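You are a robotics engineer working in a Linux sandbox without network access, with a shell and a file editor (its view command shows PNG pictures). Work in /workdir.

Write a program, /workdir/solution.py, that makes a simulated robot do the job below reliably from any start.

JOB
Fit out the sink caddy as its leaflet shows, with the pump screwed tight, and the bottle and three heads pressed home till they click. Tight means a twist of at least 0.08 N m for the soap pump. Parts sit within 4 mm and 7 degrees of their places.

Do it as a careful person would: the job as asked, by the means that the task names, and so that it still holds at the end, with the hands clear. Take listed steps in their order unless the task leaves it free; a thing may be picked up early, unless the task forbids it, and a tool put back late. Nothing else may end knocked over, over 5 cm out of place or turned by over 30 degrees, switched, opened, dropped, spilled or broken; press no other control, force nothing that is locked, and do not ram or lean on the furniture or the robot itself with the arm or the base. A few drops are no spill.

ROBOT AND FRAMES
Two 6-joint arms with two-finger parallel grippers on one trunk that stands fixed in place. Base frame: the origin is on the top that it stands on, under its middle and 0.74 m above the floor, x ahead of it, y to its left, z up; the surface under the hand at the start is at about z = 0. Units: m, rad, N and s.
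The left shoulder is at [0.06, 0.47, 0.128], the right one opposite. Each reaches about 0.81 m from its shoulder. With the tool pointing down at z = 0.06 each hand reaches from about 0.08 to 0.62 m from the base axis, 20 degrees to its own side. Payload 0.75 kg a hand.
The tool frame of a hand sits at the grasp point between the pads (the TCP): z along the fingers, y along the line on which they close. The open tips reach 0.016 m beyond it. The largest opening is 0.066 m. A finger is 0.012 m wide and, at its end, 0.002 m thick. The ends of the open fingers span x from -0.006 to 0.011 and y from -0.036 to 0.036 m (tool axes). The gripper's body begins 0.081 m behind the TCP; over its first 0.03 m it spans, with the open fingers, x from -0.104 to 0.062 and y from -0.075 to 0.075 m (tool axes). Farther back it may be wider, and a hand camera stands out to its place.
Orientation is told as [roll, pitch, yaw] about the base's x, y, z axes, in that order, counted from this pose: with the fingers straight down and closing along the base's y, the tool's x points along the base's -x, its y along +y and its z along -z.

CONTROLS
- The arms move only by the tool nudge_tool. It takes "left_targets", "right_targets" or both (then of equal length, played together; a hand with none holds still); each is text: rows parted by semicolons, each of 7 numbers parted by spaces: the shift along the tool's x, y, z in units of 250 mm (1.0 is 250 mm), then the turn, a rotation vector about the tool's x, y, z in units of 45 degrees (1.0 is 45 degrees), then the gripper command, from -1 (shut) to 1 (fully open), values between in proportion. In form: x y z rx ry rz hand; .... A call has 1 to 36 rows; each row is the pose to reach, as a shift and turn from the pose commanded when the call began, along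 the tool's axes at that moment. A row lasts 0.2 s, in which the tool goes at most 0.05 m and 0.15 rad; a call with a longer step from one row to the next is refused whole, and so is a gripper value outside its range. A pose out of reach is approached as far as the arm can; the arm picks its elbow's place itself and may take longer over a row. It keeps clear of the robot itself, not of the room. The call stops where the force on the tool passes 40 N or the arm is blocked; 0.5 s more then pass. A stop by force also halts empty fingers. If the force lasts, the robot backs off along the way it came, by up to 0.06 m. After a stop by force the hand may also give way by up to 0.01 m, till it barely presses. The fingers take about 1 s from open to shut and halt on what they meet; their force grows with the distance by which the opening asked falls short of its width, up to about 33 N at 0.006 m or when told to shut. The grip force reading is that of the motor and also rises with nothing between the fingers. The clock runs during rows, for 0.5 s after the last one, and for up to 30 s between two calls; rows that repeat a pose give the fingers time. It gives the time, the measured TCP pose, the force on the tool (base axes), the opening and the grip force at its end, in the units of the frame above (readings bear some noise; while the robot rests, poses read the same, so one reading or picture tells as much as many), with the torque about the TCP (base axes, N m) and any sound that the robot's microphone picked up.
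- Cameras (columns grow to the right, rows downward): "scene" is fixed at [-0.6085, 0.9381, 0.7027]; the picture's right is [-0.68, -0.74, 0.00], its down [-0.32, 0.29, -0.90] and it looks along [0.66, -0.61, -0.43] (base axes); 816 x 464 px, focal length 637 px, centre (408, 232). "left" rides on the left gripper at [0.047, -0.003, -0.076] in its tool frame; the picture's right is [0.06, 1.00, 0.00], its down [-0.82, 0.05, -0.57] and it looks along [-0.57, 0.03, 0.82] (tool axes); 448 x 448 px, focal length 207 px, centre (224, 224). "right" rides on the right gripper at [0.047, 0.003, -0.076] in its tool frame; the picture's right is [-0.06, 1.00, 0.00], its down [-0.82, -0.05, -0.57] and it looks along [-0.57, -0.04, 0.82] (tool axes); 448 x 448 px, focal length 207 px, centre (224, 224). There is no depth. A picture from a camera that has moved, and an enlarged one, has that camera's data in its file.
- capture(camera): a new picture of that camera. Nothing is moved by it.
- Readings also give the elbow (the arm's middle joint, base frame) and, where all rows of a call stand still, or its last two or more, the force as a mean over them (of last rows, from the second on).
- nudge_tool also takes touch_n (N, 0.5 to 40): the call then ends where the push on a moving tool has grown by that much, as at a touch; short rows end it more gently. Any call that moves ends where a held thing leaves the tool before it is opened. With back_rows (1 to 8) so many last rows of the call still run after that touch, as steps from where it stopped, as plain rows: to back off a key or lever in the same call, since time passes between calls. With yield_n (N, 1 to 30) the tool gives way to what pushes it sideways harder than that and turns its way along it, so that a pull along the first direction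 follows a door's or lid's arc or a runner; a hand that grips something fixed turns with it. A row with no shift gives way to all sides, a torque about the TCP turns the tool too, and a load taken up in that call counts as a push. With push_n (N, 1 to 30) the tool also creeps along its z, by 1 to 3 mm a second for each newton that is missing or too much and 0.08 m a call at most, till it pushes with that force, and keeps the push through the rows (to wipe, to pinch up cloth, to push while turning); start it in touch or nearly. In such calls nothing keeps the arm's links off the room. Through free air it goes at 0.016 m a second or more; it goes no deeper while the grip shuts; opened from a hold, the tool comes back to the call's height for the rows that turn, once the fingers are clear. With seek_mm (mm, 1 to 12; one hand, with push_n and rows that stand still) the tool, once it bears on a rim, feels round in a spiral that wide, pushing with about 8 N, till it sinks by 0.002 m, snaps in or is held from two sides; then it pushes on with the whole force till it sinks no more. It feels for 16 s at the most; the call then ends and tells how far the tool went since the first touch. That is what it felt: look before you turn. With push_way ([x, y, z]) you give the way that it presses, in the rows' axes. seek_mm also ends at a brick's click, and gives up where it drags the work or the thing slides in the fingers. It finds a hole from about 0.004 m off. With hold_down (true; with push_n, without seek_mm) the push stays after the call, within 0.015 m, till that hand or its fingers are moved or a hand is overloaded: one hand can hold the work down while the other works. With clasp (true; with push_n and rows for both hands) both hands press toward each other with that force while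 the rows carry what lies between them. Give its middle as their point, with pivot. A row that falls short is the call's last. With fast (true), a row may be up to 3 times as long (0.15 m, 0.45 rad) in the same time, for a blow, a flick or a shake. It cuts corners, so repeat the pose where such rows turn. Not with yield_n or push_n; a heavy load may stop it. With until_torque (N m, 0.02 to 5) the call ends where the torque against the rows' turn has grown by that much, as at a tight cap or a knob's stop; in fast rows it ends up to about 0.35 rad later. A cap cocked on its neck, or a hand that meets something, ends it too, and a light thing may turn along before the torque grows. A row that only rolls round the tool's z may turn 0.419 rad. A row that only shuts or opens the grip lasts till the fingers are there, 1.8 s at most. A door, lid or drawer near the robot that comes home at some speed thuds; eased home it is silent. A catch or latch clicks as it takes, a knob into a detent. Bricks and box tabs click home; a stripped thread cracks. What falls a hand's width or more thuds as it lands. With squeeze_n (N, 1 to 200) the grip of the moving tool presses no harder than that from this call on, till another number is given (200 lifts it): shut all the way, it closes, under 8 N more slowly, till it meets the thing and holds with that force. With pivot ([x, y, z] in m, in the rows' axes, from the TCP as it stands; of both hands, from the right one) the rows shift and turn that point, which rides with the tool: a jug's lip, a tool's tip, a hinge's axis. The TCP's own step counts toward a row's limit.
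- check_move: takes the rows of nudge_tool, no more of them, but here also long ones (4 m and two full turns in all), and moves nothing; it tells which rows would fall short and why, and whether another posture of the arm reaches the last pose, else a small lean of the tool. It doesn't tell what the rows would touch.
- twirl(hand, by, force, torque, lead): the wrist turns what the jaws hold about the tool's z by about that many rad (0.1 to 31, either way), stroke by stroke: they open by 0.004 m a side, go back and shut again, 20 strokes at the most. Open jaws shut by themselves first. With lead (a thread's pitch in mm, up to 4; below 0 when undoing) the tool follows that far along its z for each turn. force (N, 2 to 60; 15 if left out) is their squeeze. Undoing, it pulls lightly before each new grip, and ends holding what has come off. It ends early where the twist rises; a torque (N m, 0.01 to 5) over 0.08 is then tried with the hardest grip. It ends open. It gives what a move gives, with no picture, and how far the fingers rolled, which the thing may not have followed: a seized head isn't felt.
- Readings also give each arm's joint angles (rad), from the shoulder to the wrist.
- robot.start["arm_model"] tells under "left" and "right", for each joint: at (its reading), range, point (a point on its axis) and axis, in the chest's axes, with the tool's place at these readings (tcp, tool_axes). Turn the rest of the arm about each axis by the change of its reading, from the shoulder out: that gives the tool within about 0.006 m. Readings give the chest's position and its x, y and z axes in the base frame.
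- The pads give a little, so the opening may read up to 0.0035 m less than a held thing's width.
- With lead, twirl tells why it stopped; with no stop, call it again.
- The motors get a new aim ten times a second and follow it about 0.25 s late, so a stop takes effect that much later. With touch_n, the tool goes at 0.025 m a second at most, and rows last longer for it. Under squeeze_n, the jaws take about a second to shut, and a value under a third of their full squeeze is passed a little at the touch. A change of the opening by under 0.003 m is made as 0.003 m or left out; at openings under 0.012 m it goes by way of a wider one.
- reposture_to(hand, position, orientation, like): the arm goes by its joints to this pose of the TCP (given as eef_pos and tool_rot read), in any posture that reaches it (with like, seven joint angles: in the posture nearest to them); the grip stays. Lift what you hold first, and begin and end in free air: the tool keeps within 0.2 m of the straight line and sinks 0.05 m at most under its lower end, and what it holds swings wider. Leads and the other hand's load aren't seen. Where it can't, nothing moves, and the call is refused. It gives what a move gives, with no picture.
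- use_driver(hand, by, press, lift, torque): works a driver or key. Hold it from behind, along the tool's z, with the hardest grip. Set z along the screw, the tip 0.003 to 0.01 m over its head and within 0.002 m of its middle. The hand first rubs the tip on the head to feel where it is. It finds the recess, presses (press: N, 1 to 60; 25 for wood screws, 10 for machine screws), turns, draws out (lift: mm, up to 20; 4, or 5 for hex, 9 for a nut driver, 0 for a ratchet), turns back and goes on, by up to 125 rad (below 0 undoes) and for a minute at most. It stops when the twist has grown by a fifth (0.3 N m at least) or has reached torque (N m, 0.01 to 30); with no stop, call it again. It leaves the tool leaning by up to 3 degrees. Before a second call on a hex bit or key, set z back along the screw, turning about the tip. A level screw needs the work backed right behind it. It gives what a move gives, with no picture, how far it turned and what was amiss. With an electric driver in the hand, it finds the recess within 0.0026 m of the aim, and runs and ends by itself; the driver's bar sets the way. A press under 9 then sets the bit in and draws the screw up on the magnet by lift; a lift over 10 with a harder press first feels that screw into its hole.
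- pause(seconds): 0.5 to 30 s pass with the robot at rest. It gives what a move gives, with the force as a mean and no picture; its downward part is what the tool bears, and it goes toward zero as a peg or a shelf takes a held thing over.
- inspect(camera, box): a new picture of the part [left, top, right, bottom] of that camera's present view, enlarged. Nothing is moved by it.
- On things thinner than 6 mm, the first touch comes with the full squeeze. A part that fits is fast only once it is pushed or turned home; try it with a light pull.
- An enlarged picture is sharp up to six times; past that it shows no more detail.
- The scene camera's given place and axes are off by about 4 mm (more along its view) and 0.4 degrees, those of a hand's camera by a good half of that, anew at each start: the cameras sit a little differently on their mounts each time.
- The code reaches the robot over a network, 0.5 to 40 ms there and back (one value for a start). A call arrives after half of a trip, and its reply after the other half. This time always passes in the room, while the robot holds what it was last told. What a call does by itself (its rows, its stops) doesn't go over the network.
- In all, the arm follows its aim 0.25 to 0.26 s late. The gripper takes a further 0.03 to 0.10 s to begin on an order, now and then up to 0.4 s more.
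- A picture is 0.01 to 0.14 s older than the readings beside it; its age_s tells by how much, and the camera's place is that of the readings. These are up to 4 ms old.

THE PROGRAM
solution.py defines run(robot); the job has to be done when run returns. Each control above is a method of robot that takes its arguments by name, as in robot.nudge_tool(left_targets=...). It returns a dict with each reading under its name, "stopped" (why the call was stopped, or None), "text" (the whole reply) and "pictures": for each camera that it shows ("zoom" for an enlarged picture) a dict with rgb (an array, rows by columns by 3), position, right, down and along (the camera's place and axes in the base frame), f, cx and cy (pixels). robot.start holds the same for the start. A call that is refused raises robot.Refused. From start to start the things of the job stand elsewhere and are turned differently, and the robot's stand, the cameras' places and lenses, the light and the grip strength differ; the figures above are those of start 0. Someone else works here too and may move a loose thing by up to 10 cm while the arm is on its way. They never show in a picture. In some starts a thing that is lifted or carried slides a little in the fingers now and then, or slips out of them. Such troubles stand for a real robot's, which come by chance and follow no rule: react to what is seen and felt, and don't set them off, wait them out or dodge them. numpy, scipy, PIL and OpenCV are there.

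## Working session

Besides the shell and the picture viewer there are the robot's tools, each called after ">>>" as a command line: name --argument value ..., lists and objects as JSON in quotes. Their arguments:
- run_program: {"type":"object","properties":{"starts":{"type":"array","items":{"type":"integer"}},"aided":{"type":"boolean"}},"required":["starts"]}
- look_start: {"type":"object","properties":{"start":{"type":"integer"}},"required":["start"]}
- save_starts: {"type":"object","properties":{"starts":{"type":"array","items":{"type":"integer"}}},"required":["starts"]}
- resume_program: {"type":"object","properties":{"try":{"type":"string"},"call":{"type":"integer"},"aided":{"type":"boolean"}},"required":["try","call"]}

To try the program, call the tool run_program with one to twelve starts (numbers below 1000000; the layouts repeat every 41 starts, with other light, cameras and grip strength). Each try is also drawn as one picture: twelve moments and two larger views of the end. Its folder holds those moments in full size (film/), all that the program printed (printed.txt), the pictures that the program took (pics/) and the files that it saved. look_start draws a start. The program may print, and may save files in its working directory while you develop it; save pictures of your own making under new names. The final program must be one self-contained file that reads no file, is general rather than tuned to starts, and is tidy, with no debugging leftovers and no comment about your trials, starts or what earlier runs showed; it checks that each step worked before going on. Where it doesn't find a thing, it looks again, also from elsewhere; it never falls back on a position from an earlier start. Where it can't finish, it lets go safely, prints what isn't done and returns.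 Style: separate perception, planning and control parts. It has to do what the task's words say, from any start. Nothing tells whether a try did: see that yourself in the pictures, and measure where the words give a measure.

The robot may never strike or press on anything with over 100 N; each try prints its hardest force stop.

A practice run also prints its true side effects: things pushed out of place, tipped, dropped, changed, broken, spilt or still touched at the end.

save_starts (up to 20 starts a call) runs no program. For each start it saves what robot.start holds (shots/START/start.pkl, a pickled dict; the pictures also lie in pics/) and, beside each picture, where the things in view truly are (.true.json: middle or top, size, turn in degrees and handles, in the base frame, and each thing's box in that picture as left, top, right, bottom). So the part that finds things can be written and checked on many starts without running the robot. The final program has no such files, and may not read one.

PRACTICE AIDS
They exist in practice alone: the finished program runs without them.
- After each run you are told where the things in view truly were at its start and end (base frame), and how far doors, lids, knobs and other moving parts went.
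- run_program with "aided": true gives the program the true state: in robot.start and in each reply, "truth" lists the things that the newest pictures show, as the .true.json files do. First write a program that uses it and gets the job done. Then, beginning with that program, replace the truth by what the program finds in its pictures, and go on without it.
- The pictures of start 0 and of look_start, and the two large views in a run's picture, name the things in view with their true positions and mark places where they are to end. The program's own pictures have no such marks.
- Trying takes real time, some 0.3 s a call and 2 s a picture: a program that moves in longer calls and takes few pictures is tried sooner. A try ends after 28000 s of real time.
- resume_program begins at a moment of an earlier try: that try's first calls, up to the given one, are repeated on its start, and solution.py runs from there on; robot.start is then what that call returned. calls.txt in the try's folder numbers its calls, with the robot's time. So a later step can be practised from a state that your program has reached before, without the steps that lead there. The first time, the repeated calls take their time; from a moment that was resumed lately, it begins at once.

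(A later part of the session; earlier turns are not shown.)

>>> resume_program --try "081_start286" --call 436 --aided true

```text
start 286: the program ran to its end; ended at 705 s after 46 calls; force stops 0; side effects: none; picture: runs/086_start286/film.png
truly, at the start (base frame, m): sink caddy middle [0.303, -0.062, 0.021], turned 90.0 degrees; caddy divider middle [0.5, 0.339, 0.032], turned -76.0 degrees; caddy divider middle [0.511, 0.295, 0.032], turned -76.0 degrees; washing-up pad middle [0.355, 0.219, 0.013], turned -144.0 degrees; washing-up pad middle [0.269, 0.405, 0.013], turned -131.0 degrees; washing-up pad middle [0.493, 0.459, 0.013], turned -14.0 degrees; dish brush handle middle [0.423, -0.182, 0.054], turned -127.0 degrees; cup brush handle middle [0.338, -0.319, 0.064], turned -106.0 degrees; dish soap bottle middle [0.158, 0.0, 0.027], turned -1.0 degrees; soap pump middle [0.145, 0.2, 0.017], turned -41.0 degrees; pump head middle [0.198, -0.164, 0.011], turned 43.0 degrees; dish brush head middle [0.279, -0.407, 0.022], turned 89.0 degrees; cup brush head middle [0.117, -0.279, 0.02], turned -24.0 degrees; caddy leaflet middle [0.556, -0.131, 0.133], turned -89.0 degrees; packing block middle [0.511, 0.295, 0.034], turned -76.0 degrees
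truly, at the end (base frame, m): sink caddy middle [0.304, -0.062, 0.021], turned 89.0 degrees; caddy divider middle [0.305, -0.067, 0.038], turned -91.0 degrees; caddy divider middle [0.304, -0.102, 0.038], turned -91.0 degrees; washing-up pad middle [0.355, 0.219, 0.013], turned -144.0 degrees; washing-up pad middle [0.269, 0.405, 0.013], turned -131.0 degrees; washing-up pad middle [0.493, 0.459, 0.013], turned -14.0 degrees; dish brush handle middle [0.423, -0.182, 0.054], turned -127.0 degrees; cup brush handle middle [0.338, -0.319, 0.064], turned -106.0 degrees; dish soap bottle middle [0.303, -0.175, 0.058], turned 180.0 degrees; soap pump middle [0.303, -0.175, 0.083], turned 145.0 degrees; pump head middle [0.303, -0.162, 0.133], turned 89.0 degrees; dish brush head middle [0.279, -0.407, 0.022], turned 89.0 degrees; cup brush head middle [0.117, -0.279, 0.02], turned -24.0 degrees; packing block middle [0.511, 0.295, 0.034], turned -76.0 degrees
```

```bash
cd /workdir; cut -c1-150 runs/086_start286/log.txt
```

```text
  [1] caddy sup 0.92 seen 1883 moved [-0.8 -0.1 -0. ] mm [-0.   0.   0.1] deg
  [2] caddy sup 0.93 seen 2045 moved [-0.1  0.  -0.1] mm [ 0.   0.1 -0.1] deg
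  [3] pump sup 0.97 seen 484 moved [-0.4 -0.3 -0.4] mm [-0.8  0.6 -0.2] deg
  [4] pump head sup 0.94 seen 873 moved [-0.5  0.1 -0.3] mm [-0.2  0.1 -0. ] deg
   misfit [-0.12  3.78 15.99]
yaw (np.float64(-0.00011519742498584777), np.float64(0.0037758433541844657), np.float64(0.2790181140484961))
  [5] pump head sup 1.00 seen 192 moved [ 0.5 -0.3 -0.4] mm [ 0.2  0.5 -0. ] deg
   call 449 check_move None {'every row is in reach': ''}
  [6] pump head sup 0.97 seen 218 moved [-0.3  0.3  0.1] mm [ 0.3 -0.  -0.1] deg
   eased in [ 0.22 -0.38 -0.11] [ 0.1  0.3 -1.6]
   grasp gap 0.0245
turn by 16.080732074531667
   3.378971605138003 [0.   0.02 0.1 ] [-0.03  0.04 -0.12] [1.2 1.5 0.7]
   7.945021136626243 [0.04 0.07 0.11] [-0.02  0.04 -0.11] [0.8 1.2 0.1]
   12.126005683006715 [-0.1   0.07  0.19] [ 0.    0.09 -0.1 ] [ 1.1  2.1 -0.6]
   15.62107155695962 [-0.1   0.16  0.21] [-0.06  0.06 -0.1 ] [1.7 0.9 1.2]
   15.62107155695962 [-0.1   0.16  0.21] [-0.06  0.06 -0.1 ] [1.7 0.9 1.2]
   bear 0.5 [-0.14 -0.05  0.1 ] [1.49 1.85 3.22] 0.0245
  [7] snap down
  [8] caddy sup 0.94 seen 1459 moved [ 1.  -0.1  0. ] mm [ 0. -0.  0.] deg
  [9] caddy sup 0.95 seen 1821 moved [ 0.  -0.1  0.4] mm [-0. -0. -0.] deg
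  [10] pump sup 0.96 seen 421 moved [-0.3 -0.   0.1] mm [ 0.1 -0.   0.5] deg
  [11] pump head sup 0.95 seen 832 moved [-0.4 -0.1  0.1] mm [-0.3  0.5 -0.1] deg
   misfit [0.27 0.12 0.53]
CHECKPOINT end 481 t 704.7 cpu 4
END 482 704.7 cpu 4
```

```bash
cd /workdir; grep -n "arctan2" dev/src/*.py | grep -v "#DEV" | cut -c1-190; sed -n 100,121p dev/src/00_head.py
```

```text
dev/src/00_head.py:91:    return half * (np.arctan2(sine, cosine) / sine if sine > 1e-9 else 1.0)
dev/src/20_kinematics.py:23:        self.crook = np.arctan2(length(upper[:2]), upper[2]) - angles[1]
dev/src/20_kinematics.py:80:        heading = np.arctan2(wrist[..., 1], wrist[..., 0])
dev/src/20_kinematics.py:84:        lean = np.arctan2(out, wrist[..., 2]) \
dev/src/20_kinematics.py:85:            - np.arctan2(self.fore * np.sin(bend), self.upper + self.fore * np.cos(bend))
dev/src/20_kinematics.py:89:                      s * np.arctan2(M[..., 1, 2], M[..., 0, 2]), np.arccos(np.clip(M[..., 2, 2], -1, 1)),
dev/src/20_kinematics.py:90:                      s * np.arctan2(M[..., 2, 1], -M[..., 2, 0])], -1) - self.offsets
dev/src/35_calibration.py:32:        angle = 2 * (np.arctan2(ways[:, 1], ways[:, 0]) + yaw)
dev/src/35_calibration.py:81:        yaws = np.arctan2(caddy[1, 0], caddy[0, 0]) + np.arange(-4, 5) * 2.5 * DEG
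dev/src/45_world.py:12:    return shift(*T[:2, 3]) @ spin(2, np.arctan2(T[1, 0], T[0, 0]))
dev/src/45_world.py:76:        return seat @ spin(2, np.arctan2(ahead[1], ahead[0]))
dev/src/45_world.py:138:        yaws = np.arctan2(last[1, 0], last[0, 0]) + np.arange(-12, 13) * 4 * DEG
dev/src/55_regrasp.py:156:            heading = np.arctan2(*(tips[1] - tips[0])[1::-1])
dev/src/70_control.py:102:        angles = [np.arctan2(R[2, 1], R[2, 2]), -np.arcsin(R[2, 0]), np.arctan2(R[1, 0], R[0, 0])]
dev/src/85_skills.py:28:    return shift(*axis[:2], tool[2, 3]) @ spin(2, np.arctan2(-tool[1, 0], -tool[0, 0])) @ DOWNWARD
dev/src/85_skills.py:56:            flat = shift(*slip[:3, 3] * [1, 0, 1]) @ spin(1, np.arctan2(slip[0, 2], slip[2, 2]))
    return np.r_[B[:3, 3] - A[:3, 3], vector_of(B[:3, :3] @ A[:3, :3].T)]


def raised(T, height):
    return shift(z=height) @ T


def length(v):
    return np.sqrt(np.sum(np.square(v), axis=-1))


def unit(v):
    return v / np.maximum(length(v), 1e-12)[..., None]


def angle_between(a, b):
    return np.arccos(np.clip(np.sum(unit(a) * unit(b), axis=-1), -1, 1))


DOWNWARD = spin(1, np.pi)
```

```bash
cd /workdir; f=runs/081_start253/log.txt; grep -n "TROUBLE\|misfit\|CHECKPOINT [a-z]* [a-z]" $f | cut -c1-120; tail -22 $f | cut -c1-150
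```

```text
40:CHECKPOINT first divider 115 t 167.1 cpu 19
75:   misfit [-0.    0.25  0.48]
77:CHECKPOINT second divider 169 t 248.1 cpu 26
107:   misfit [0.58 0.08 0.45]
140:   misfit [-0.5   0.13  1.26]
157:TROUBLE 296 the pump is not where it was expected 
176:TROUBLE 360 the pump is not where it was expected 
220:   misfit [5.84 0.28 0.55]
284:   misfit [-1.22  0.46  1.07]
285:CHECKPOINT pump head 563 t 774.4 cpu 67
318:   misfit [0.36 0.44 0.64]
339:   misfit [-0.15  0.1   0.76]
340:CHECKPOINT dish handle 645 t 880.5 cpu 75
369:   misfit [-1.72  0.99  0.29]
371:CHECKPOINT cup handle 693 t 941.8 cpu 79
400:   misfit [-2.58  1.02  0.28]
402:TROUBLE 738 the cup handle does not sit right yet 
403:CHECKPOINT cup handle 738 t 1000.3 cpu 82
407:   misfit [-0.37  0.94  0.36]
409:CHECKPOINT dish head 748 t 1020.2 cpu 84
443:   misfit [0.91 0.15 0.95]
445:CHECKPOINT cup head 801 t 1113.4 cpu 104
451:TROUBLE 808 the cup head is not where it was expected 
459:CHECKPOINT cup head 869 t 1196.0 cpu 108
465:TROUBLE 875 the cup head is not where it was expected 
473:CHECKPOINT cup head 940 t 1268.5 cpu 112
505:   misfit [1.3  1.72 1.38]
507:CHECKPOINT blue pad 989 t 1334.7 cpu 121
556:   misfit [0.6  0.47 2.39]
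558:CHECKPOINT yellow pad 1088 t 1476.9 cpu 129
604:   misfit [0.79 1.7  6.27]
606:TROUBLE 1186 the yellow pad does not sit right yet 
607:CHECKPOINT yellow pad 1186 t 1600.6 cpu 136
611:   misfit [-0.6   3.47  1.31]
627:   misfit [0.61 1.8  2.04]
629:CHECKPOINT red pad 1242 t 1677.6 cpu 138
674:   misfit [-0.98  3.39  1.41]
676:TROUBLE 1332 the red pad does not sit right yet 
677:CHECKPOINT red pad 1332 t 1793.5 cpu 143
681:   misfit [-4.02  3.61  1.4 ]
696:   misfit [0.04 1.94 2.18]
   call 1348 check_move None {'every row is in reach': ''}
  [195] red pad sup 1.00 seen 152 moved [ 0.1 -0.2 -0.4] mm [-0.  -0.2  0.3] deg
   eased in [0.08 0.3  0.58] [ 2.7  3.  -0.3]
   grasp gap 0.0371
   lifted 5.8 [-0.1  0.7 -1.9]
   bear 2.0 [-1.51 -2.32 -0.33] [-2.7 -2.7  0.1] 0.0371
   bear 2.0 [ 0.47  0.88 -2.95] [-1.4 -2.4  2.2] 0.0371
   bear 2.0 [ 0.95  0.09 -5.72] [-0.8 -0.1  3.5] 0.0372
  [196] snap down
  [197] caddy sup 0.87 seen 1342 moved [ 2.6 -0.6 -0. ] mm [ 0.  -0.  -0.1] deg
  [198] caddy sup 0.91 seen 2152 moved [-0.   0.8 -0.5] mm [ 0.  -0.1  0. ] deg
  [199] red pad sup 0.93 seen 592 moved [-1.6  0.7  0.9] mm [ 0.2  2.7 -1.4] deg
   misfit [0.04 1.94 2.18]
CHECKPOINT released 1385 t 1873.0 cpu 145
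   confirm caddy 0.6 7.95 0.48
   confirm caddy 0.59 7.99 0.47
   confirm caddy 0.59 8.17 0.47
   confirm caddy 0.35 6.29 0.22
   confirm caddy 0.31 8.19 0.42
   confirm caddy 0.09 6.76 -0.65
CHECKPOINT end 1468 t 1971.5 cpu 148
END 1469 1971.5 cpu 148
```

```bash
cd /workdir; f=runs/081_start253/log.txt; head -1 $f; grep "confirm caddy" $f | tr '\n' ';'; echo; sed -n '148,177p;445,474p' $f | grep -v "candidate" | cut -c1-130; grep -h "^calibration" runs/081*/log.txt | cut -c1-170; for r in runs/081*; do echo $r $(grep "confirm caddy" $r/log.txt | awk '{print $3}' | tr '\n' ' '); done
```

```text
calibration [13, 14] [ 2.   1.8  1.3  0.9  2.1  4.   2.2  0.9  3.6  2.8  1.   1.1  2.1  8.2  9.   4.3  8.7  6.   1.5  3.7  3.4  8.6  6.7 10.7 12.4  9.6  6.7]
   confirm caddy 0.87 6.97 0.92;   confirm caddy 0.53 4.96 0.69;   confirm caddy 0.77 8.58 0.72;   confirm caddy 0.65 4.2 0.71;   confirm caddy 0.85 4.78 0.69;   confirm caddy 0.6 7.95 0.48;   confirm caddy 0.59 7.99 0.47;   confirm caddy 0.59 8.17 0.47;   confirm caddy 0.35 6.29 0.22;   confirm caddy 0.31 8.19 0.42;   confirm caddy 0.09 6.76 -0.65;
   eased in [0.41 1.49 0.41] [-0.5 -1.4  0.1]
   grasp gap 0.0328
  [38] pump in the hand sup 0.95 seen 304 moved [-1.   2.7 -3.9] mm [ 0.  -0.   0.2] deg
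CHECKPOINT picked 286 t 424.2 cpu 50
   route pump table 2.55
   table right lean 0 up 0.0 cost 0.0 [ 159.5  -296.81   26.  ]
  [39] pump in the hand sup 0.95 seen 304 moved [-0.1  0.  -0.1] mm [-0.  0.  0.] deg
   set down [-0.2 -1.   0.6]
  [40] pump sup 0.48 seen 348 moved [5.1 2.  0. ] mm [-0.  -0.   3.6] deg
TROUBLE 296 the pump is not where it was expected 
   confirm caddy 0.53 4.96 0.69
   confirm leaflet 0.81 1.73 0.81
   confirm block 0.88 3.02 0.95
   confirm blue pad 0.7 0.78 0.53
   confirm yellow pad 0.74 1.03 0.66
   confirm red pad 0.7 1.0 0.65
   confirm cup head 0.53 1.22 0.96
   confirm cup handle 0.49 0.97 0.81
   confirm dish head 0.68 0.86 0.66
   confirm pump 0.24 1.36 -0.12
   confirm dish handle 0.6 0.76 0.65
   confirm pump head 0.79 0.45 0.29
   seek pump [ 179.28 -308.51   17.  ]
CHECKPOINT pump 358 t 497.5 cpu 54
   route pump seat 1.35
   pick right lean 48 up 0.0 cost 0.19 [ 165.52 -284.48   23.02]
  [41] pump sup 0.53 seen 322 moved [-2.9  1.7 -0. ] mm [-0.  -0.   1.2] deg
TROUBLE 360 the pump is not where it was expected 
   confirm caddy 0.77 8.58 0.72
CHECKPOINT cup head 801 t 1113.4 cpu 104
   route cup head seat 0.89
   pick right lean 48 up 0.5 cost 0.44 [ 448.6  -373.68   21.97]
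  [117] cup head sup 0.71 seen 354 moved [ 0.8 -1.3 -0. ] mm [ 0.   0.  -1.8] deg
   call 806 check_move None {'every row is in reach': ''}
  [118] cup head sup 0.51 seen 272 moved [ 2.1 -0.7 -0. ] mm [ 0.  0. -7.] deg
TROUBLE 808 the cup head is not where it was expected 
   confirm caddy 0.65 4.2 0.71
   confirm leaflet 0.91 2.43 0.72
   confirm block 0.85 2.83 0.96
   confirm blue pad 0.71 0.73 0.58
   confirm yellow pad 0.55 0.91 0.65
   confirm red pad 0.69 1.0 0.62
   confirm cup head 0.7 0.99 0.98
CHECKPOINT cup head 869 t 1196.0 cpu 108
   route cup head seat 1.19
   pick right lean 36 up 0.0 cost 0.14 [ 448.88 -374.59   22.39]
  [119] cup head sup 0.71 seen 356 moved [ 1.  -1.1 -0. ] mm [ 0.   0.  -1.8] deg
   call 873 check_move None {'every row is in reach': ''}
  [120] cup head sup 0.49 seen 334 moved [ 0.9 -0.4 -0. ] mm [ 0.   0.  -5.1] deg
TROUBLE 875 the cup head is not where it was expected 
   confirm caddy 0.85 4.78 0.69
   confirm leaflet 0.76 2.96 0.86
   confirm block 0.84 3.83 0.91
   confirm blue pad 0.54 0.71 0.55
   confirm yellow pad 0.64 1.85 0.68
   confirm red pad 0.71 0.65 0.59
   confirm cup head 0.64 2.07 0.97
CHECKPOINT cup head 940 t 1268.5 cpu 112
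   route cup head seat 1.69
calibration [13, 14] [2.4 1.4 1.5 0.8 1.6 1.3 2.5 2.6 1.3 1.8 4.5 2.  2.1 2.  1.9 1.  1.4 1.9 2.1 2.9 2.9 1.4 2.7 1.6 1.  2.4 1.6]
calibration [13, 14] [ 2.   1.8  1.3  0.9  2.1  4.   2.2  0.9  3.6  2.8  1.   1.1  2.1  8.2  9.   4.3  8.7  6.   1.5  3.7  3.4  8.6  6.7 10.7 12.4  9.6  6.7]
calibration [15, 13] [2.3 3.1 2.2 2.9 1.7 3.6 2.2 2.1 3.  3.9 2.  1.1 2.5 4.1 3.9 1.3 2.6 2.2 1.7 1.6 0.7 4.1 1.2 4.2 2.5 2.  1.6 1.4]
calibration [13, 15] [1.1 2.4 1.6 1.5 2.1 3.  3.1 3.  3.2 1.6 5.2 2.1 5.1 2.6 0.8 1.6 5.8 1.1 1.3 2.2 3.4 2.6 2.4 1.7 1.1 3.1 1.4 3.6]
calibration [14, 14] [2.1 2.5 1.6 1.6 2.3 2.8 4.7 2.1 5.2 4.1 3.5 5.1 2.4 2.3 0.4 1.8 5.1 1.2 1.3 2.8 1.1 2.9 7.6 2.1 1.3 1.5 4.7 1.7]
calibration [13, 15] [2.  1.3 2.4 0.8 3.  4.3 1.4 1.4 2.  1.3 3.3 1.6 3.9 2.9 2.9 1.3 1.5 1.4 1.9 3.8 1.6 2.1 2.9 1.3 2.1 1.8 2.  2. ]
calibration [13, 15] [1.9 1.5 1.3 1.  1.9 1.4 1.7 3.7 0.9 0.9 1.2 2.4 1.1 1.9 2.6 0.9 1.7 1.5 1.5 1.  2.6 4.  1.8 4.7 1.9 1.  1.6 0.9]
calibration [13, 14] [0.8 0.7 1.1 0.7 1.1 4.5 4.  1.9 0.8 6.4 1.  2.3 1.4 2.4 0.9 2.2 1.3 1.5 2.2 2.3 4.1 2.7 1.7 1.2 3.8 1.8 1.5]
calibration [13, 15] [1.5 3.3 0.8 1.5 0.9 2.2 4.3 1.8 4.7 0.7 1.9 2.  1.  2.1 2.2 1.3 3.  1.8 1.  3.7 1.6 3.1 2.3 3.2 3.6 1.9 2.5 1.8]
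calibration [13, 15] [2.6 4.8 1.9 1.5 2.  4.4 3.  2.3 1.5 3.8 1.9 2.5 3.9 2.2 1.8 1.7 3.2 2.1 8.3 0.9 4.3 2.3 1.7 1.6 3.6 2.6 3.2 2. ]
calibration [14, 14] [1.8 1.6 2.9 5.3 1.9 2.1 4.6 1.  2.9 1.  3.  1.9 4.8 1.8 2.5 0.8 2.2 7.1 0.9 3.9 9.3 0.9 1.3 1.8 3.9 1.6 2.2 1.6]
calibration [13, 16] [4.1 3.2 1.3 3.1 0.7 1.8 2.  1.7 2.5 1.3 1.7 1.4 1.8 3.9 3.6 2.6 3.1 2.4 3.2 1.5 2.2 7.  2.3 3.4 2.1 1.9 2.1 4.8 2.9]
runs/081_start247 0.96 0.87 0.83
runs/081_start253 0.87 0.53 0.77 0.65 0.85 0.6 0.59 0.59 0.35 0.31 0.09
runs/081_start260 0.92 0.92 0.88
runs/081_start262 0.97 0.83
runs/081_start263 0.97 0.93 0.93 0.92 0.89
runs/081_start269 0.97 0.87
runs/081_start270 0.94 0.81
runs/081_start277 0.97 0.96 0.96 0.96 0.92 0.95 0.95 0.95 0.97 0.97 0.92 0.92 0.97 0.96 0.96 0.96
runs/081_start281 0.94 0.92 0.88
runs/081_start282 0.95 0.86
runs/081_start286 0.95 0.8 0.83
runs/081_start314 0.9 0.95 0.93 0.81 0.89 0.92
```

```bash
cd /workdir; cp -r dev/src dev/src_ctx15; : > dev/resume.txt; wc -l dev/src/*; cat dev/x15.py
```

```text
   305 dev/src/00_head.py
    50 dev/src/10_shapes.py
   198 dev/src/15_parts.py
   162 dev/src/20_kinematics.py
   198 dev/src/30_vision.py
   112 dev/src/35_calibration.py
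   217 dev/src/40_detection.py
    92 dev/src/42_hunt.py
   220 dev/src/45_world.py
   212 dev/src/50_space.py
   291 dev/src/55_regrasp.py
   229 dev/src/70_control.py
   169 dev/src/80_explore.py
   498 dev/src/85_skills.py
   212 dev/src/90_job.py
  3165 total


class Probe(Job):
    def work(s):
        part = s.world.things['pump head']; s.examine(part); LOG('yaw', s.world.misfit(part))
        for k in range(2):
            stance = s.route(part).in_place('reseat', part.kind.holds)
            goal = s.world.seat_of(part)
            hand = s.take(part, stance); part.rider_of = part.parent
            now = hand.tool @ hand.load.pose; off = inverse(now) @ goal; ang = np.arctan2(off[1, 0], off[0, 0]); LOG('turn by', ang / DEG)
            for share in (0.25, 0.5, 0.75, 1, 1):
                s.rig.ease(hand, s.tool_for(hand, now @ spin(2, ang * share)), 2)
                o = inverse(now) @ hand.tool @ hand.load.pose; LOG('  ', np.arctan2(o[1, 0], o[0, 0]) / DEG, o[:3, 3] * 1e3, hand.torque, hand.force)
            s.release(hand, stance, now @ spin(2, ang))
            s.watch(hand, part, [hand.tool]); s.verify(hand, part)
            if s.world.misfit(part)[2] < 3 * DEG: break
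        s.retreat()


Job = Probe
```

```bash
cd /workdir; cat dev/src/90_job.py
```

```text
# ======================================================================================
# The job
# ======================================================================================

ATTEMPTS = 10
ATTEMPTS = 8  #DEV


class Job(Fitter):
    """Takes the parts in the leaflet's order, checks each and copes with what goes wrong."""

    def __init__(self, robot):
        super().__init__(robot)
        self.shunned, self.step, self.moved, self.unheard = Counter(), (), set(), 0

    def route(self, part, *layouts):
        """The planner for a part among the other things as they stand now, or as in the layouts."""
        terrain = self.terrain_with(*layouts or [self.world.layout(part)])
        spaces = {hand.side: Space(hand.arm, terrain, arm_balls(self.rig.other(hand).arm, PARKED))
                  for hand in self.hands}
        seat = self.world.planned(part)[part.parent] @ part.seat if layouts else self.world.seat_of(part)
        return Route(spaces, part, seat, self.shunned)

    def attempt(self, purpose, stance):
        """Notes the step that is being tried, so that another is preferred if it fails."""
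        self.step = (purpose, stance.side, stance.hold)
        LOG("  ", purpose, stance.side, "lean", round(np.degrees(np.arccos(min(1, -stance.tool[2, 2])))), "up", stance.upward, "cost", round(stance.cost, 2), stance.tool[:3, 3] * 1e3)  #DEV
        return stance

    def in_the_way(self, part):
        """The part that has to be moved now so that this one can be picked up in its turn, if any."""
        layout = {**self.world.layout(part), **self.world.planned(part)}
        if not self.route(part, layout).blocked():
            return None
        near = [other for other in self.world.loose() if length(other.pose[:3, 3] - part.pose[:3, 3]) < 0.2]
        return next((other for other in sorted(near, key=lambda other: other is not part)
                     if other not in self.moved and not self.route(other, self.world.layout(other)).blocked()
                     and (other is part or not self.route(part, {**layout, other: None}).blocked())), None)

    def move_aside(self, part):
        """Sets a part, in a hand or on the table, down where it will be free in its turn."""
        later = self.route(part, self.world.layout(part), self.world.planned(part))
        if part.pose is not None:
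            now = self.route(part, self.world.layout(part))
            index = later.aside(now.options, now.starts.cost[0] + now.penalty("pick", now.options))[0]
            self.pick(part, self.attempt("pick", now.starts.stance(0, index)))
        hand = self.carrier()
        self.set_down(hand, self.attempt("table", later.aside([(hand.side, hand.load.hold)], np.zeros(1))[1]))

    def make_room(self, part):
        """Sees to it that this part and all later ones can be picked up."""
        if self.carrier() and self.carrier().load.part is not part:
            self.move_aside(self.carrier().load.part)
        for other in map(self.in_the_way, [] if self.carrier() else self.world.loose()):
            if other:
                self.moved.add(other)
                self.move_aside(other)

    def pick_up(self, part):
        """Picks the part up for its way to the seat. Where it has none, it is pushed onto open table."""
        route = self.route(part)
        try:
            stance = route.from_rest()
        except Trouble:
            if part.rider_of is None:
                stance, last = route.shove()
                self.shove(part, self.attempt("shove", stance), last)
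            raise
        self.pick(part, self.attempt("pick", stance))

    def bring(self, part):
        """Takes the part, by as many changes of grip as it needs, into its seat. Returns the hand."""
        for _ in range(12):
            hand = self.carrier()
            if hand is None:
                self.pick_up(part)
                checkpoint(self, "picked")  #DEV
                continue
            purpose, stance = self.route(part).from_hand(hand.side, hand.load.hold)
            if purpose == "seat":
                self.insert(hand, self.attempt(purpose, stance))
                return hand
            if purpose == "table":
                self.set_down(hand, self.attempt(purpose, stance))
            else:
                self.hand_over(hand, self.attempt(purpose, stance[0]), stance[1])
        raise Trouble(f"the {part.name} did not get to its place")

    def revisit(self, skill, part, holds):
        """Uses a skill on a part that stands in its parent, if a hand can get at it, and looks at the result."""
        stance = self.route(part).in_place(skill.__name__, holds)
        if stance:
            hand = skill(part, self.attempt(skill.__name__, stance))
            with suppress(Trouble):
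                self.watch(hand, part, [hand.tool])
            self.verify(hand, part)

    def secure(self, part):
        """Presses home what has a latch, in the grip and then with the fingertips, till every latch
        up to this part has been heard to take, or has borne the hardest push twice and sits low."""
        due = self.world.latching(part)
        owed = lambda: len(due) - (self.rig.clicks - self.rig.pops + self.unheard)
        for other in 2 * due[:2]:
            for skill, holds in ((self.reseat, other.kind.holds), (self.push, other.kind.pushes)):
                if owed() > 0:
                    self.revisit(skill, other, holds)
        if part in due:
            part.fast = owed() <= 0 or self.world.misfit(part)[0] < 2 * MM
        self.unheard += owed() - sum(not other.fast for other in due)

    def fit_part(self, part):
        """One try at fitting a part; it counts as fitted once it is seen to sit right."""
        self.make_room(part)
        if part.pose is None and not self.carrier():
            raise Trouble(f"the {part.name} was not found")
        if part.rider_of is part.parent:
            self.examine(part)
            if part.kind.soft and self.world.misfit(part)[0] > 15 * MM:
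                part.rider_of, part.perched = None, True
        if part.rider_of is not part.parent:
            self.verify(self.bring(part), part)
        elif not self.world.sits_right(part) and not self.world.ready_to_fasten(part):
            self.revisit(self.reseat, part, part.kind.holds)
        checkpoint(self, "released")  #DEV
        if part.fastening == "screw" and self.world.ready_to_fasten(part) and not self.world.sits_right(part):
            self.secure(part)
            route, part.fast = self.route(part), False
            self.verify(self.screw(part, self.attempt("turn", route.for_turning()), route), part)
        if self.world.ready_to_fasten(part) or not part.fastening:
            self.secure(part)
        part.fitted = self.world.sits_right(part)

    def retreat(self):
        """Lets go of all that is not safely held and takes both hands out of the way."""
        for hand in self.hands:
            if hand.load and hand.load.part.rider_of:
                hand.load.part.pose, hand.load = hand.tool @ hand.load.pose, None
            if hand.load and not hand.holds():
                hand.load.part.last, hand.load = hand.tool[:3, 3], None
            if not hand.load:
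                self.rig.grip(hand, min(hand.gap + 10 * MM, OPEN))
        for hand in sorted(self.hands, key=lambda hand: -hand.tool[2, 3]):
            with suppress(Trouble):
                self.draw_back(hand, hand.tool, np.clip(0.17 - hand.tool[2, 3], 0.04, HOVER), 1)
            self.go(hand, PARKED)
            if not hand.load:
                self.rig.grip(hand, OPEN)

    def empty_hands(self):
        for hand in self.hands:
            if hand.load:
                self.put_away(hand)
                self.go(hand, PARKED)

    def prepare(self):
        self.rise()
        self.take_stock(self.get_bearings())

    def finish(self, part):
        self.shunned, lost_track, carried = Counter(), False, None
        for _ in range(ATTEMPTS):
            self.step = ()
            try:
                if lost_track:
                    self.retreat()
                    if self.carrier() and self.carrier().load is carried:
                        self.empty_hands()
                    carried = self.carrier() and self.carrier().load
                    self.take_stock(self.overviews())
                    lost_track = False
                checkpoint(self, part.name)  #DEV
                self.fit_part(part)
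                if part.fitted:
                    return
                raise Stuck(f"the {part.name} does not sit right yet")
            except SETBACKS as trouble:
                print(f"Trying again: {trouble}.")
                LOG("TROUBLE", self.rig.robot.n, trouble, "" if isinstance(trouble, Trouble) else __import__("traceback").format_exc())  #DEV
                lost_track = not isinstance(trouble, Stuck)
                self.rig.doubt_aims()
                self.shunned[self.step] += 3.0 if isinstance(trouble, OutOfReach) else 0.4
                self.shunned[self.step[:2]] += 0.3
        raise Trouble(f"the {part.name} could not be fitted")

    def undone(self):
        return [part for part in self.world.parts if not part.fitted]

    def work(self):
        try:
            self.prepare()
            for _ in range(3):
                if self.undone():
                    for part in self.undone():
                        self.finish(part)
                    self.retreat()
                    self.world.review(self.overviews() + self.close_looks())
                    self.remap()
        except SETBACKS as trouble:
            print(f"Giving up: {trouble}.")
        for step in (self.retreat, self.empty_hands):
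            with suppress(*SETBACKS):
                step()
        undone = [part.name for part in self.undone()]
        undone += ["a latch that was not heard to click"] * (self.unheard > 0)
        print("Not done: " + ", ".join(undone) + "." if undone else "All parts are fitted.")


def run(robot):
    cv2.setNumThreads(1)
    Job(robot).work()
```

```bash
cd /workdir; cat dev/src/45_world.py
```

```text
# ======================================================================================
# Perception: the model of the table
# ======================================================================================

SEARCH_ORDER = ("leaflet", "block", "first divider", "second divider", "bottle", "blue pad", "yellow pad",
                "red pad", "cup head", "cup handle", "dish head", "pump", "dish handle", "pump head")


def levelled(T):
    return shift(*T[:2, 3]) @ spin(2, np.arctan2(T[1, 0], T[0, 0]))


def fit_rider(shape, T, views, blockers, reach):
    """Fits a shape that stands loosely in another."""
    guess = Guess(shape, T, certainty(reach / 3, 2 * DEG), shape.centre * [1, 1, 0.3])
    fit([guess], views, narrowing(reach), blockers)
    return guess


def best_twist(kind, guess, refit_from):
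    """What looks different all round, like the pump head with its spout, may have turned about its
    axis while most of its edges still agree: the best of the guess and of those turned thus."""
    turns = (-50, -36, -24, -12, 12, 24, 36, 50) if kind.turns == 1 else ()
    best = max((refit_from(guess.pose @ spin(2, turn * DEG)) for turn in turns), key=lambda g: g.support, default=guess)
    return best if best.support > guess.support + 0.04 else guess


class World:
    """Where the table ends and where each thing is; a thing in a hand or lost has no pose."""

    def __init__(self):
        self.things = kit()
        self.caddy, self.block = self.things["caddy"], self.things["block"]
        self.parts = [thing for thing in self.things.values() if thing.parent]
        self.edges = None

    def present(self, *without):
        return [thing for thing in self.things.values() if thing.pose is not None and thing not in without]

    def loose(self):
        return [part for part in self.parts if part.pose is not None and part.rider_of is None]

    def latching(self, part):
        """The parts up to this one that click home, the most likely to be loose first: what has not
        clicked or stands high, then the bottle, which every twist of the pump works on, then the latest."""
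        due = [other for other in self.parts[:self.parts.index(part) + 1] if other.fastening == "click"]
        return sorted(due[:1] + due[:0:-1], key=lambda other: other.fast and self.misfit(other)[0] < 2.5 * MM)

    def layout(self, *without):
        return {thing: thing.pose for thing in self.present(*without)}

    def solids(self, *without):
        placed = [thing.shape.solids.placed(thing.pose, 0.7 * MM) for thing in self.present(*without)]
        return [Solids.joined(placed)] if placed else []

    def put(self, thing, T):
        """Notes a thing's new pose; what stands in it goes along."""
        for rider in self.present():
            if rider.rider_of is thing and thing.pose is not None:
                self.put(rider, T @ inverse(thing.pose) @ rider.pose)
        thing.pose = T

    def planned(self, part):
        """Where the parts before this one will be when its turn has come."""
        poses = {self.caddy: self.caddy.pose}
        for earlier in self.parts[:self.parts.index(part)]:
            poses[earlier] = poses[earlier.parent] @ earlier.seat
        return poses

    def seat_of(self, part):
        """The part's pose when fitted: on its parent, and turned as the caddy is."""
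        seat = part.parent.pose @ part.seat
        ahead = (inverse(seat) @ self.caddy.pose)[:2, 0]
        return seat @ spin(2, np.arctan2(ahead[1], ahead[0]))

    def nearest_seat(self, part, T):
        """Of the part's poses when fitted, the one that is turned most like T."""
        seats = self.seat_of(part) @ part.kind.symmetries
        return seats[np.argmax(np.trace(inverse(T) @ seats, axis1=1, axis2=2))]

    def misfit(self, part):
        """How far the part is off its seat: upward, sideways and in angle."""
        off = inverse(self.nearest_seat(part, part.pose)) @ part.pose
        away = apply(off, part.shape.centre) - part.shape.centre
        angle = angle_between(off[:3, 2], UP) if part.kind.turns == ROUND else length(vector_of(off[:3, :3]))
        return away[2], length(away[:2]), angle

    def sits_right(self, part):
        """Whether the part is on its seat. What has clicked cannot be far off, however it looks."""
        height, aside, angle = self.misfit(part)
        slack = 1.0 if not part.fastening else 2.0 if part.fastening == "click" else 1.5
        return (part.fast or not part.fastening) and abs(height) < 2 * MM * slack \
            and aside < 3.2 * MM * slack and angle < 5.5 * DEG * slack

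    def ready_to_fasten(self, part):
        """Whether the part stands so near its seat that it can be clicked or screwed home."""
        height, aside, angle = self.misfit(part)
        return bool(part.fastening) and height < 9 * MM and aside < 6 * MM and angle < 10 * DEG

    def refine(self, thing, views, blockers, reach):
        """A guess of the thing's pose near the known one."""
        method = fit_rider if thing.rider_of else fit_freely if thing.perched else refit
        return method(thing.shape, thing.pose, views, blockers, reach)

    def find_over_seat(self, part, views, blockers):
        """The best guess of a part that stands anywhere between its seat and its entry. A pad may
        also lean, with its foot on the rim."""
        sunk = self.misfit(part)[0]
        seated = fit_rider(part.shape, self.nearest_seat(part, part.pose), views, blockers, 4 * MM)
        best = fit_rider(part.shape, part.pose, views, blockers, 5 * MM)
        starts = [(fit_freely, self.seat_of(part) @ shift(-way * 9 * MM, 0, 30 * MM) @ spin(1, way * 21 * DEG))
                  for way in (-1, 1) if part.kind.soft]
        starts += [(fit_rider, raised(part.pose, rise - sunk)) for rise in np.arange(0, part.entry + 4 * MM, 7 * MM)]
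        for method, T in starts:
            if max(best.support, seated.support) < 0.8:
                best = max(best, method(part.shape, T, views, blockers, 7 * MM), key=lambda guess: guess.support)
        best = best if best.support > seated.support + 0.03 else seated
        return best_twist(part.kind, best, lambda T: fit_rider(part.shape, T, views, blockers, 4 * MM))

    def confirm(self, thing, scan):
        """Whether the scan shows the thing about where it was; refines its pose."""
        views, blockers = scan.showing(thing), self.solids(thing)
        if thing.parent and thing.rider_of is thing.parent:
            guess = self.find_over_seat(thing, views, blockers)
        else:
            guess = self.refine(thing, views, blockers, 5 * MM)
        there = guess.support > 0.6 or guess.support > 0.45 and scan.likeness(thing, guess.pose) > 0.5
        LOG("   confirm", thing.name, round(guess.support, 2), round(guess.seen, 2), round(scan.likeness(thing, guess.pose), 2))  #DEV
        if there:
            self.put(thing, guess.pose)
        return there

    def follow_caddy(self, scan, overviews):
        """Finds the caddy anew, near where it was."""
        last = self.caddy.pose
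        yaws = np.arctan2(last[1, 0], last[0, 0]) + np.arange(-12, 13) * 4 * DEG
        matches = [match_caddy(views[0], last[:2, 3], (0.13, 0.13), yaws) for views in overviews]
        for merit, near in sorted(matches, key=lambda match: -match[0])[:5]:
            if merit > 0.05:
                self.put(self.caddy, near)
                if self.confirm(self.caddy, scan):
                    return
        self.put(self.caddy, last)
        raise Trouble("the caddy was not found again")

    def found_in(self, thing, carrier, T, scan):
        thing.pose, thing.rider_of = T, carrier
        if not self.confirm(thing, scan):
            thing.pose = thing.rider_of = None
        return thing.pose is not None

    def hunt(self, thing, scan):
        """Looks for a thing in any pose, around where it was lost and around the caddy."""
        known = [(other.shape, other.pose) for other in self.present()]
        for point in (thing.last, *apply(self.caddy.pose, np.array([[-0.08, 0, 0], [0.08, 0, 0]]))):
            if thing.pose is None and scan.facing(point, 0):
                thing.pose = Hunt(scan, np.r_[point[:2], RIM], known, self.solids()).find(thing)
        thing.perched = thing.pose is not None

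    def seek(self, thing, scan, thorough):
        """Looks for a thing in the packing block, if it came in it, on the table and, if it is its
        turn, in its seat and, if thorough, anywhere."""
        thing.rider_of, thing.perched = None, False
        if thing.packed is None or self.block.pose is None \
                or not self.found_in(thing, self.block, self.block.pose @ thing.packed, scan):
            thing.pose, thing.sought = scan.search(thing, self.edges, self.solids()), True
        if thing.pose is None and thing is next(part for part in self.parts if not part.fitted):
            seated = self.found_in(thing, thing.parent, self.seat_of(thing), scan)
            if not seated and thorough and thing.last is not None:
                self.hunt(thing, scan)
        if thing.pose is not None:
            thing.fast &= thing.rider_of is thing.parent
            scan.explain(thing.shape, thing.pose)
        LOG("   seek", thing.name, None if thing.pose is None else apply(thing.pose, thing.shape.centre) * 1e3)  #DEV

    def scan_of(self, overviews):
        """The scan of these overviews, in which the caddy has been found."""
        scan = Scan([view for group in overviews for view in group[1:]])
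        self.edges = self.edges or scan.table_edges()
        scan.confine(self.edges)
        if not self.confirm(self.caddy, scan):
            self.follow_caddy(scan, overviews)
        return scan

    def review(self, overviews):
        """Counts those parts as not fitted that are not seen in their seats or now stand high in them."""
        scan = self.scan_of(overviews)
        for thing in self.present():
            scan.explain(thing.shape, thing.pose)
        for part in self.parts:
            guess = self.find_over_seat(part, scan.showing(part), self.solids(part))
            seen = guess.support > 0.6
            LOG("   review", part.name, round(guess.support, 2), (guess.pose - part.pose)[:3, 3] * 1e3)  #DEV
            part.fitted = seen and guess.pose[2, 3] < part.pose[2, 3] + 4 * MM
            T = guess.pose if seen else scan.search(part, self.edges, self.solids())
            if not part.fitted and T is not None:
                self.put(part, T)
                part.rider_of = part.parent if seen else None
                part.fast &= seen and part.fastening == "screw"

    def take_stock(self, overviews, held, thorough):
        """Confirms what was known and searches for the rest. Returns what was not found; that
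        stays in the model where it was last seen."""
        scan = self.scan_of(overviews)
        loose = [thing for thing in map(self.things.get, SEARCH_ORDER) if not thing.fitted and thing not in held]
        lost = {thing: (thing.pose, thing.rider_of) for thing in loose
                if thing.pose is None or not self.confirm(thing, scan)}
        for thing in lost:
            if thing.pose is not None:
                thing.pose, thing.last = None, apply(thing.pose, thing.shape.centre)
        for thing in self.present():
            scan.explain(thing.shape, thing.pose)
        for thing in lost:
            self.seek(thing, scan, thorough)
        missing = [thing for thing in lost if thing.pose is None]
        for thing in missing:
            thing.pose, thing.rider_of = lost[thing]
        return missing
```

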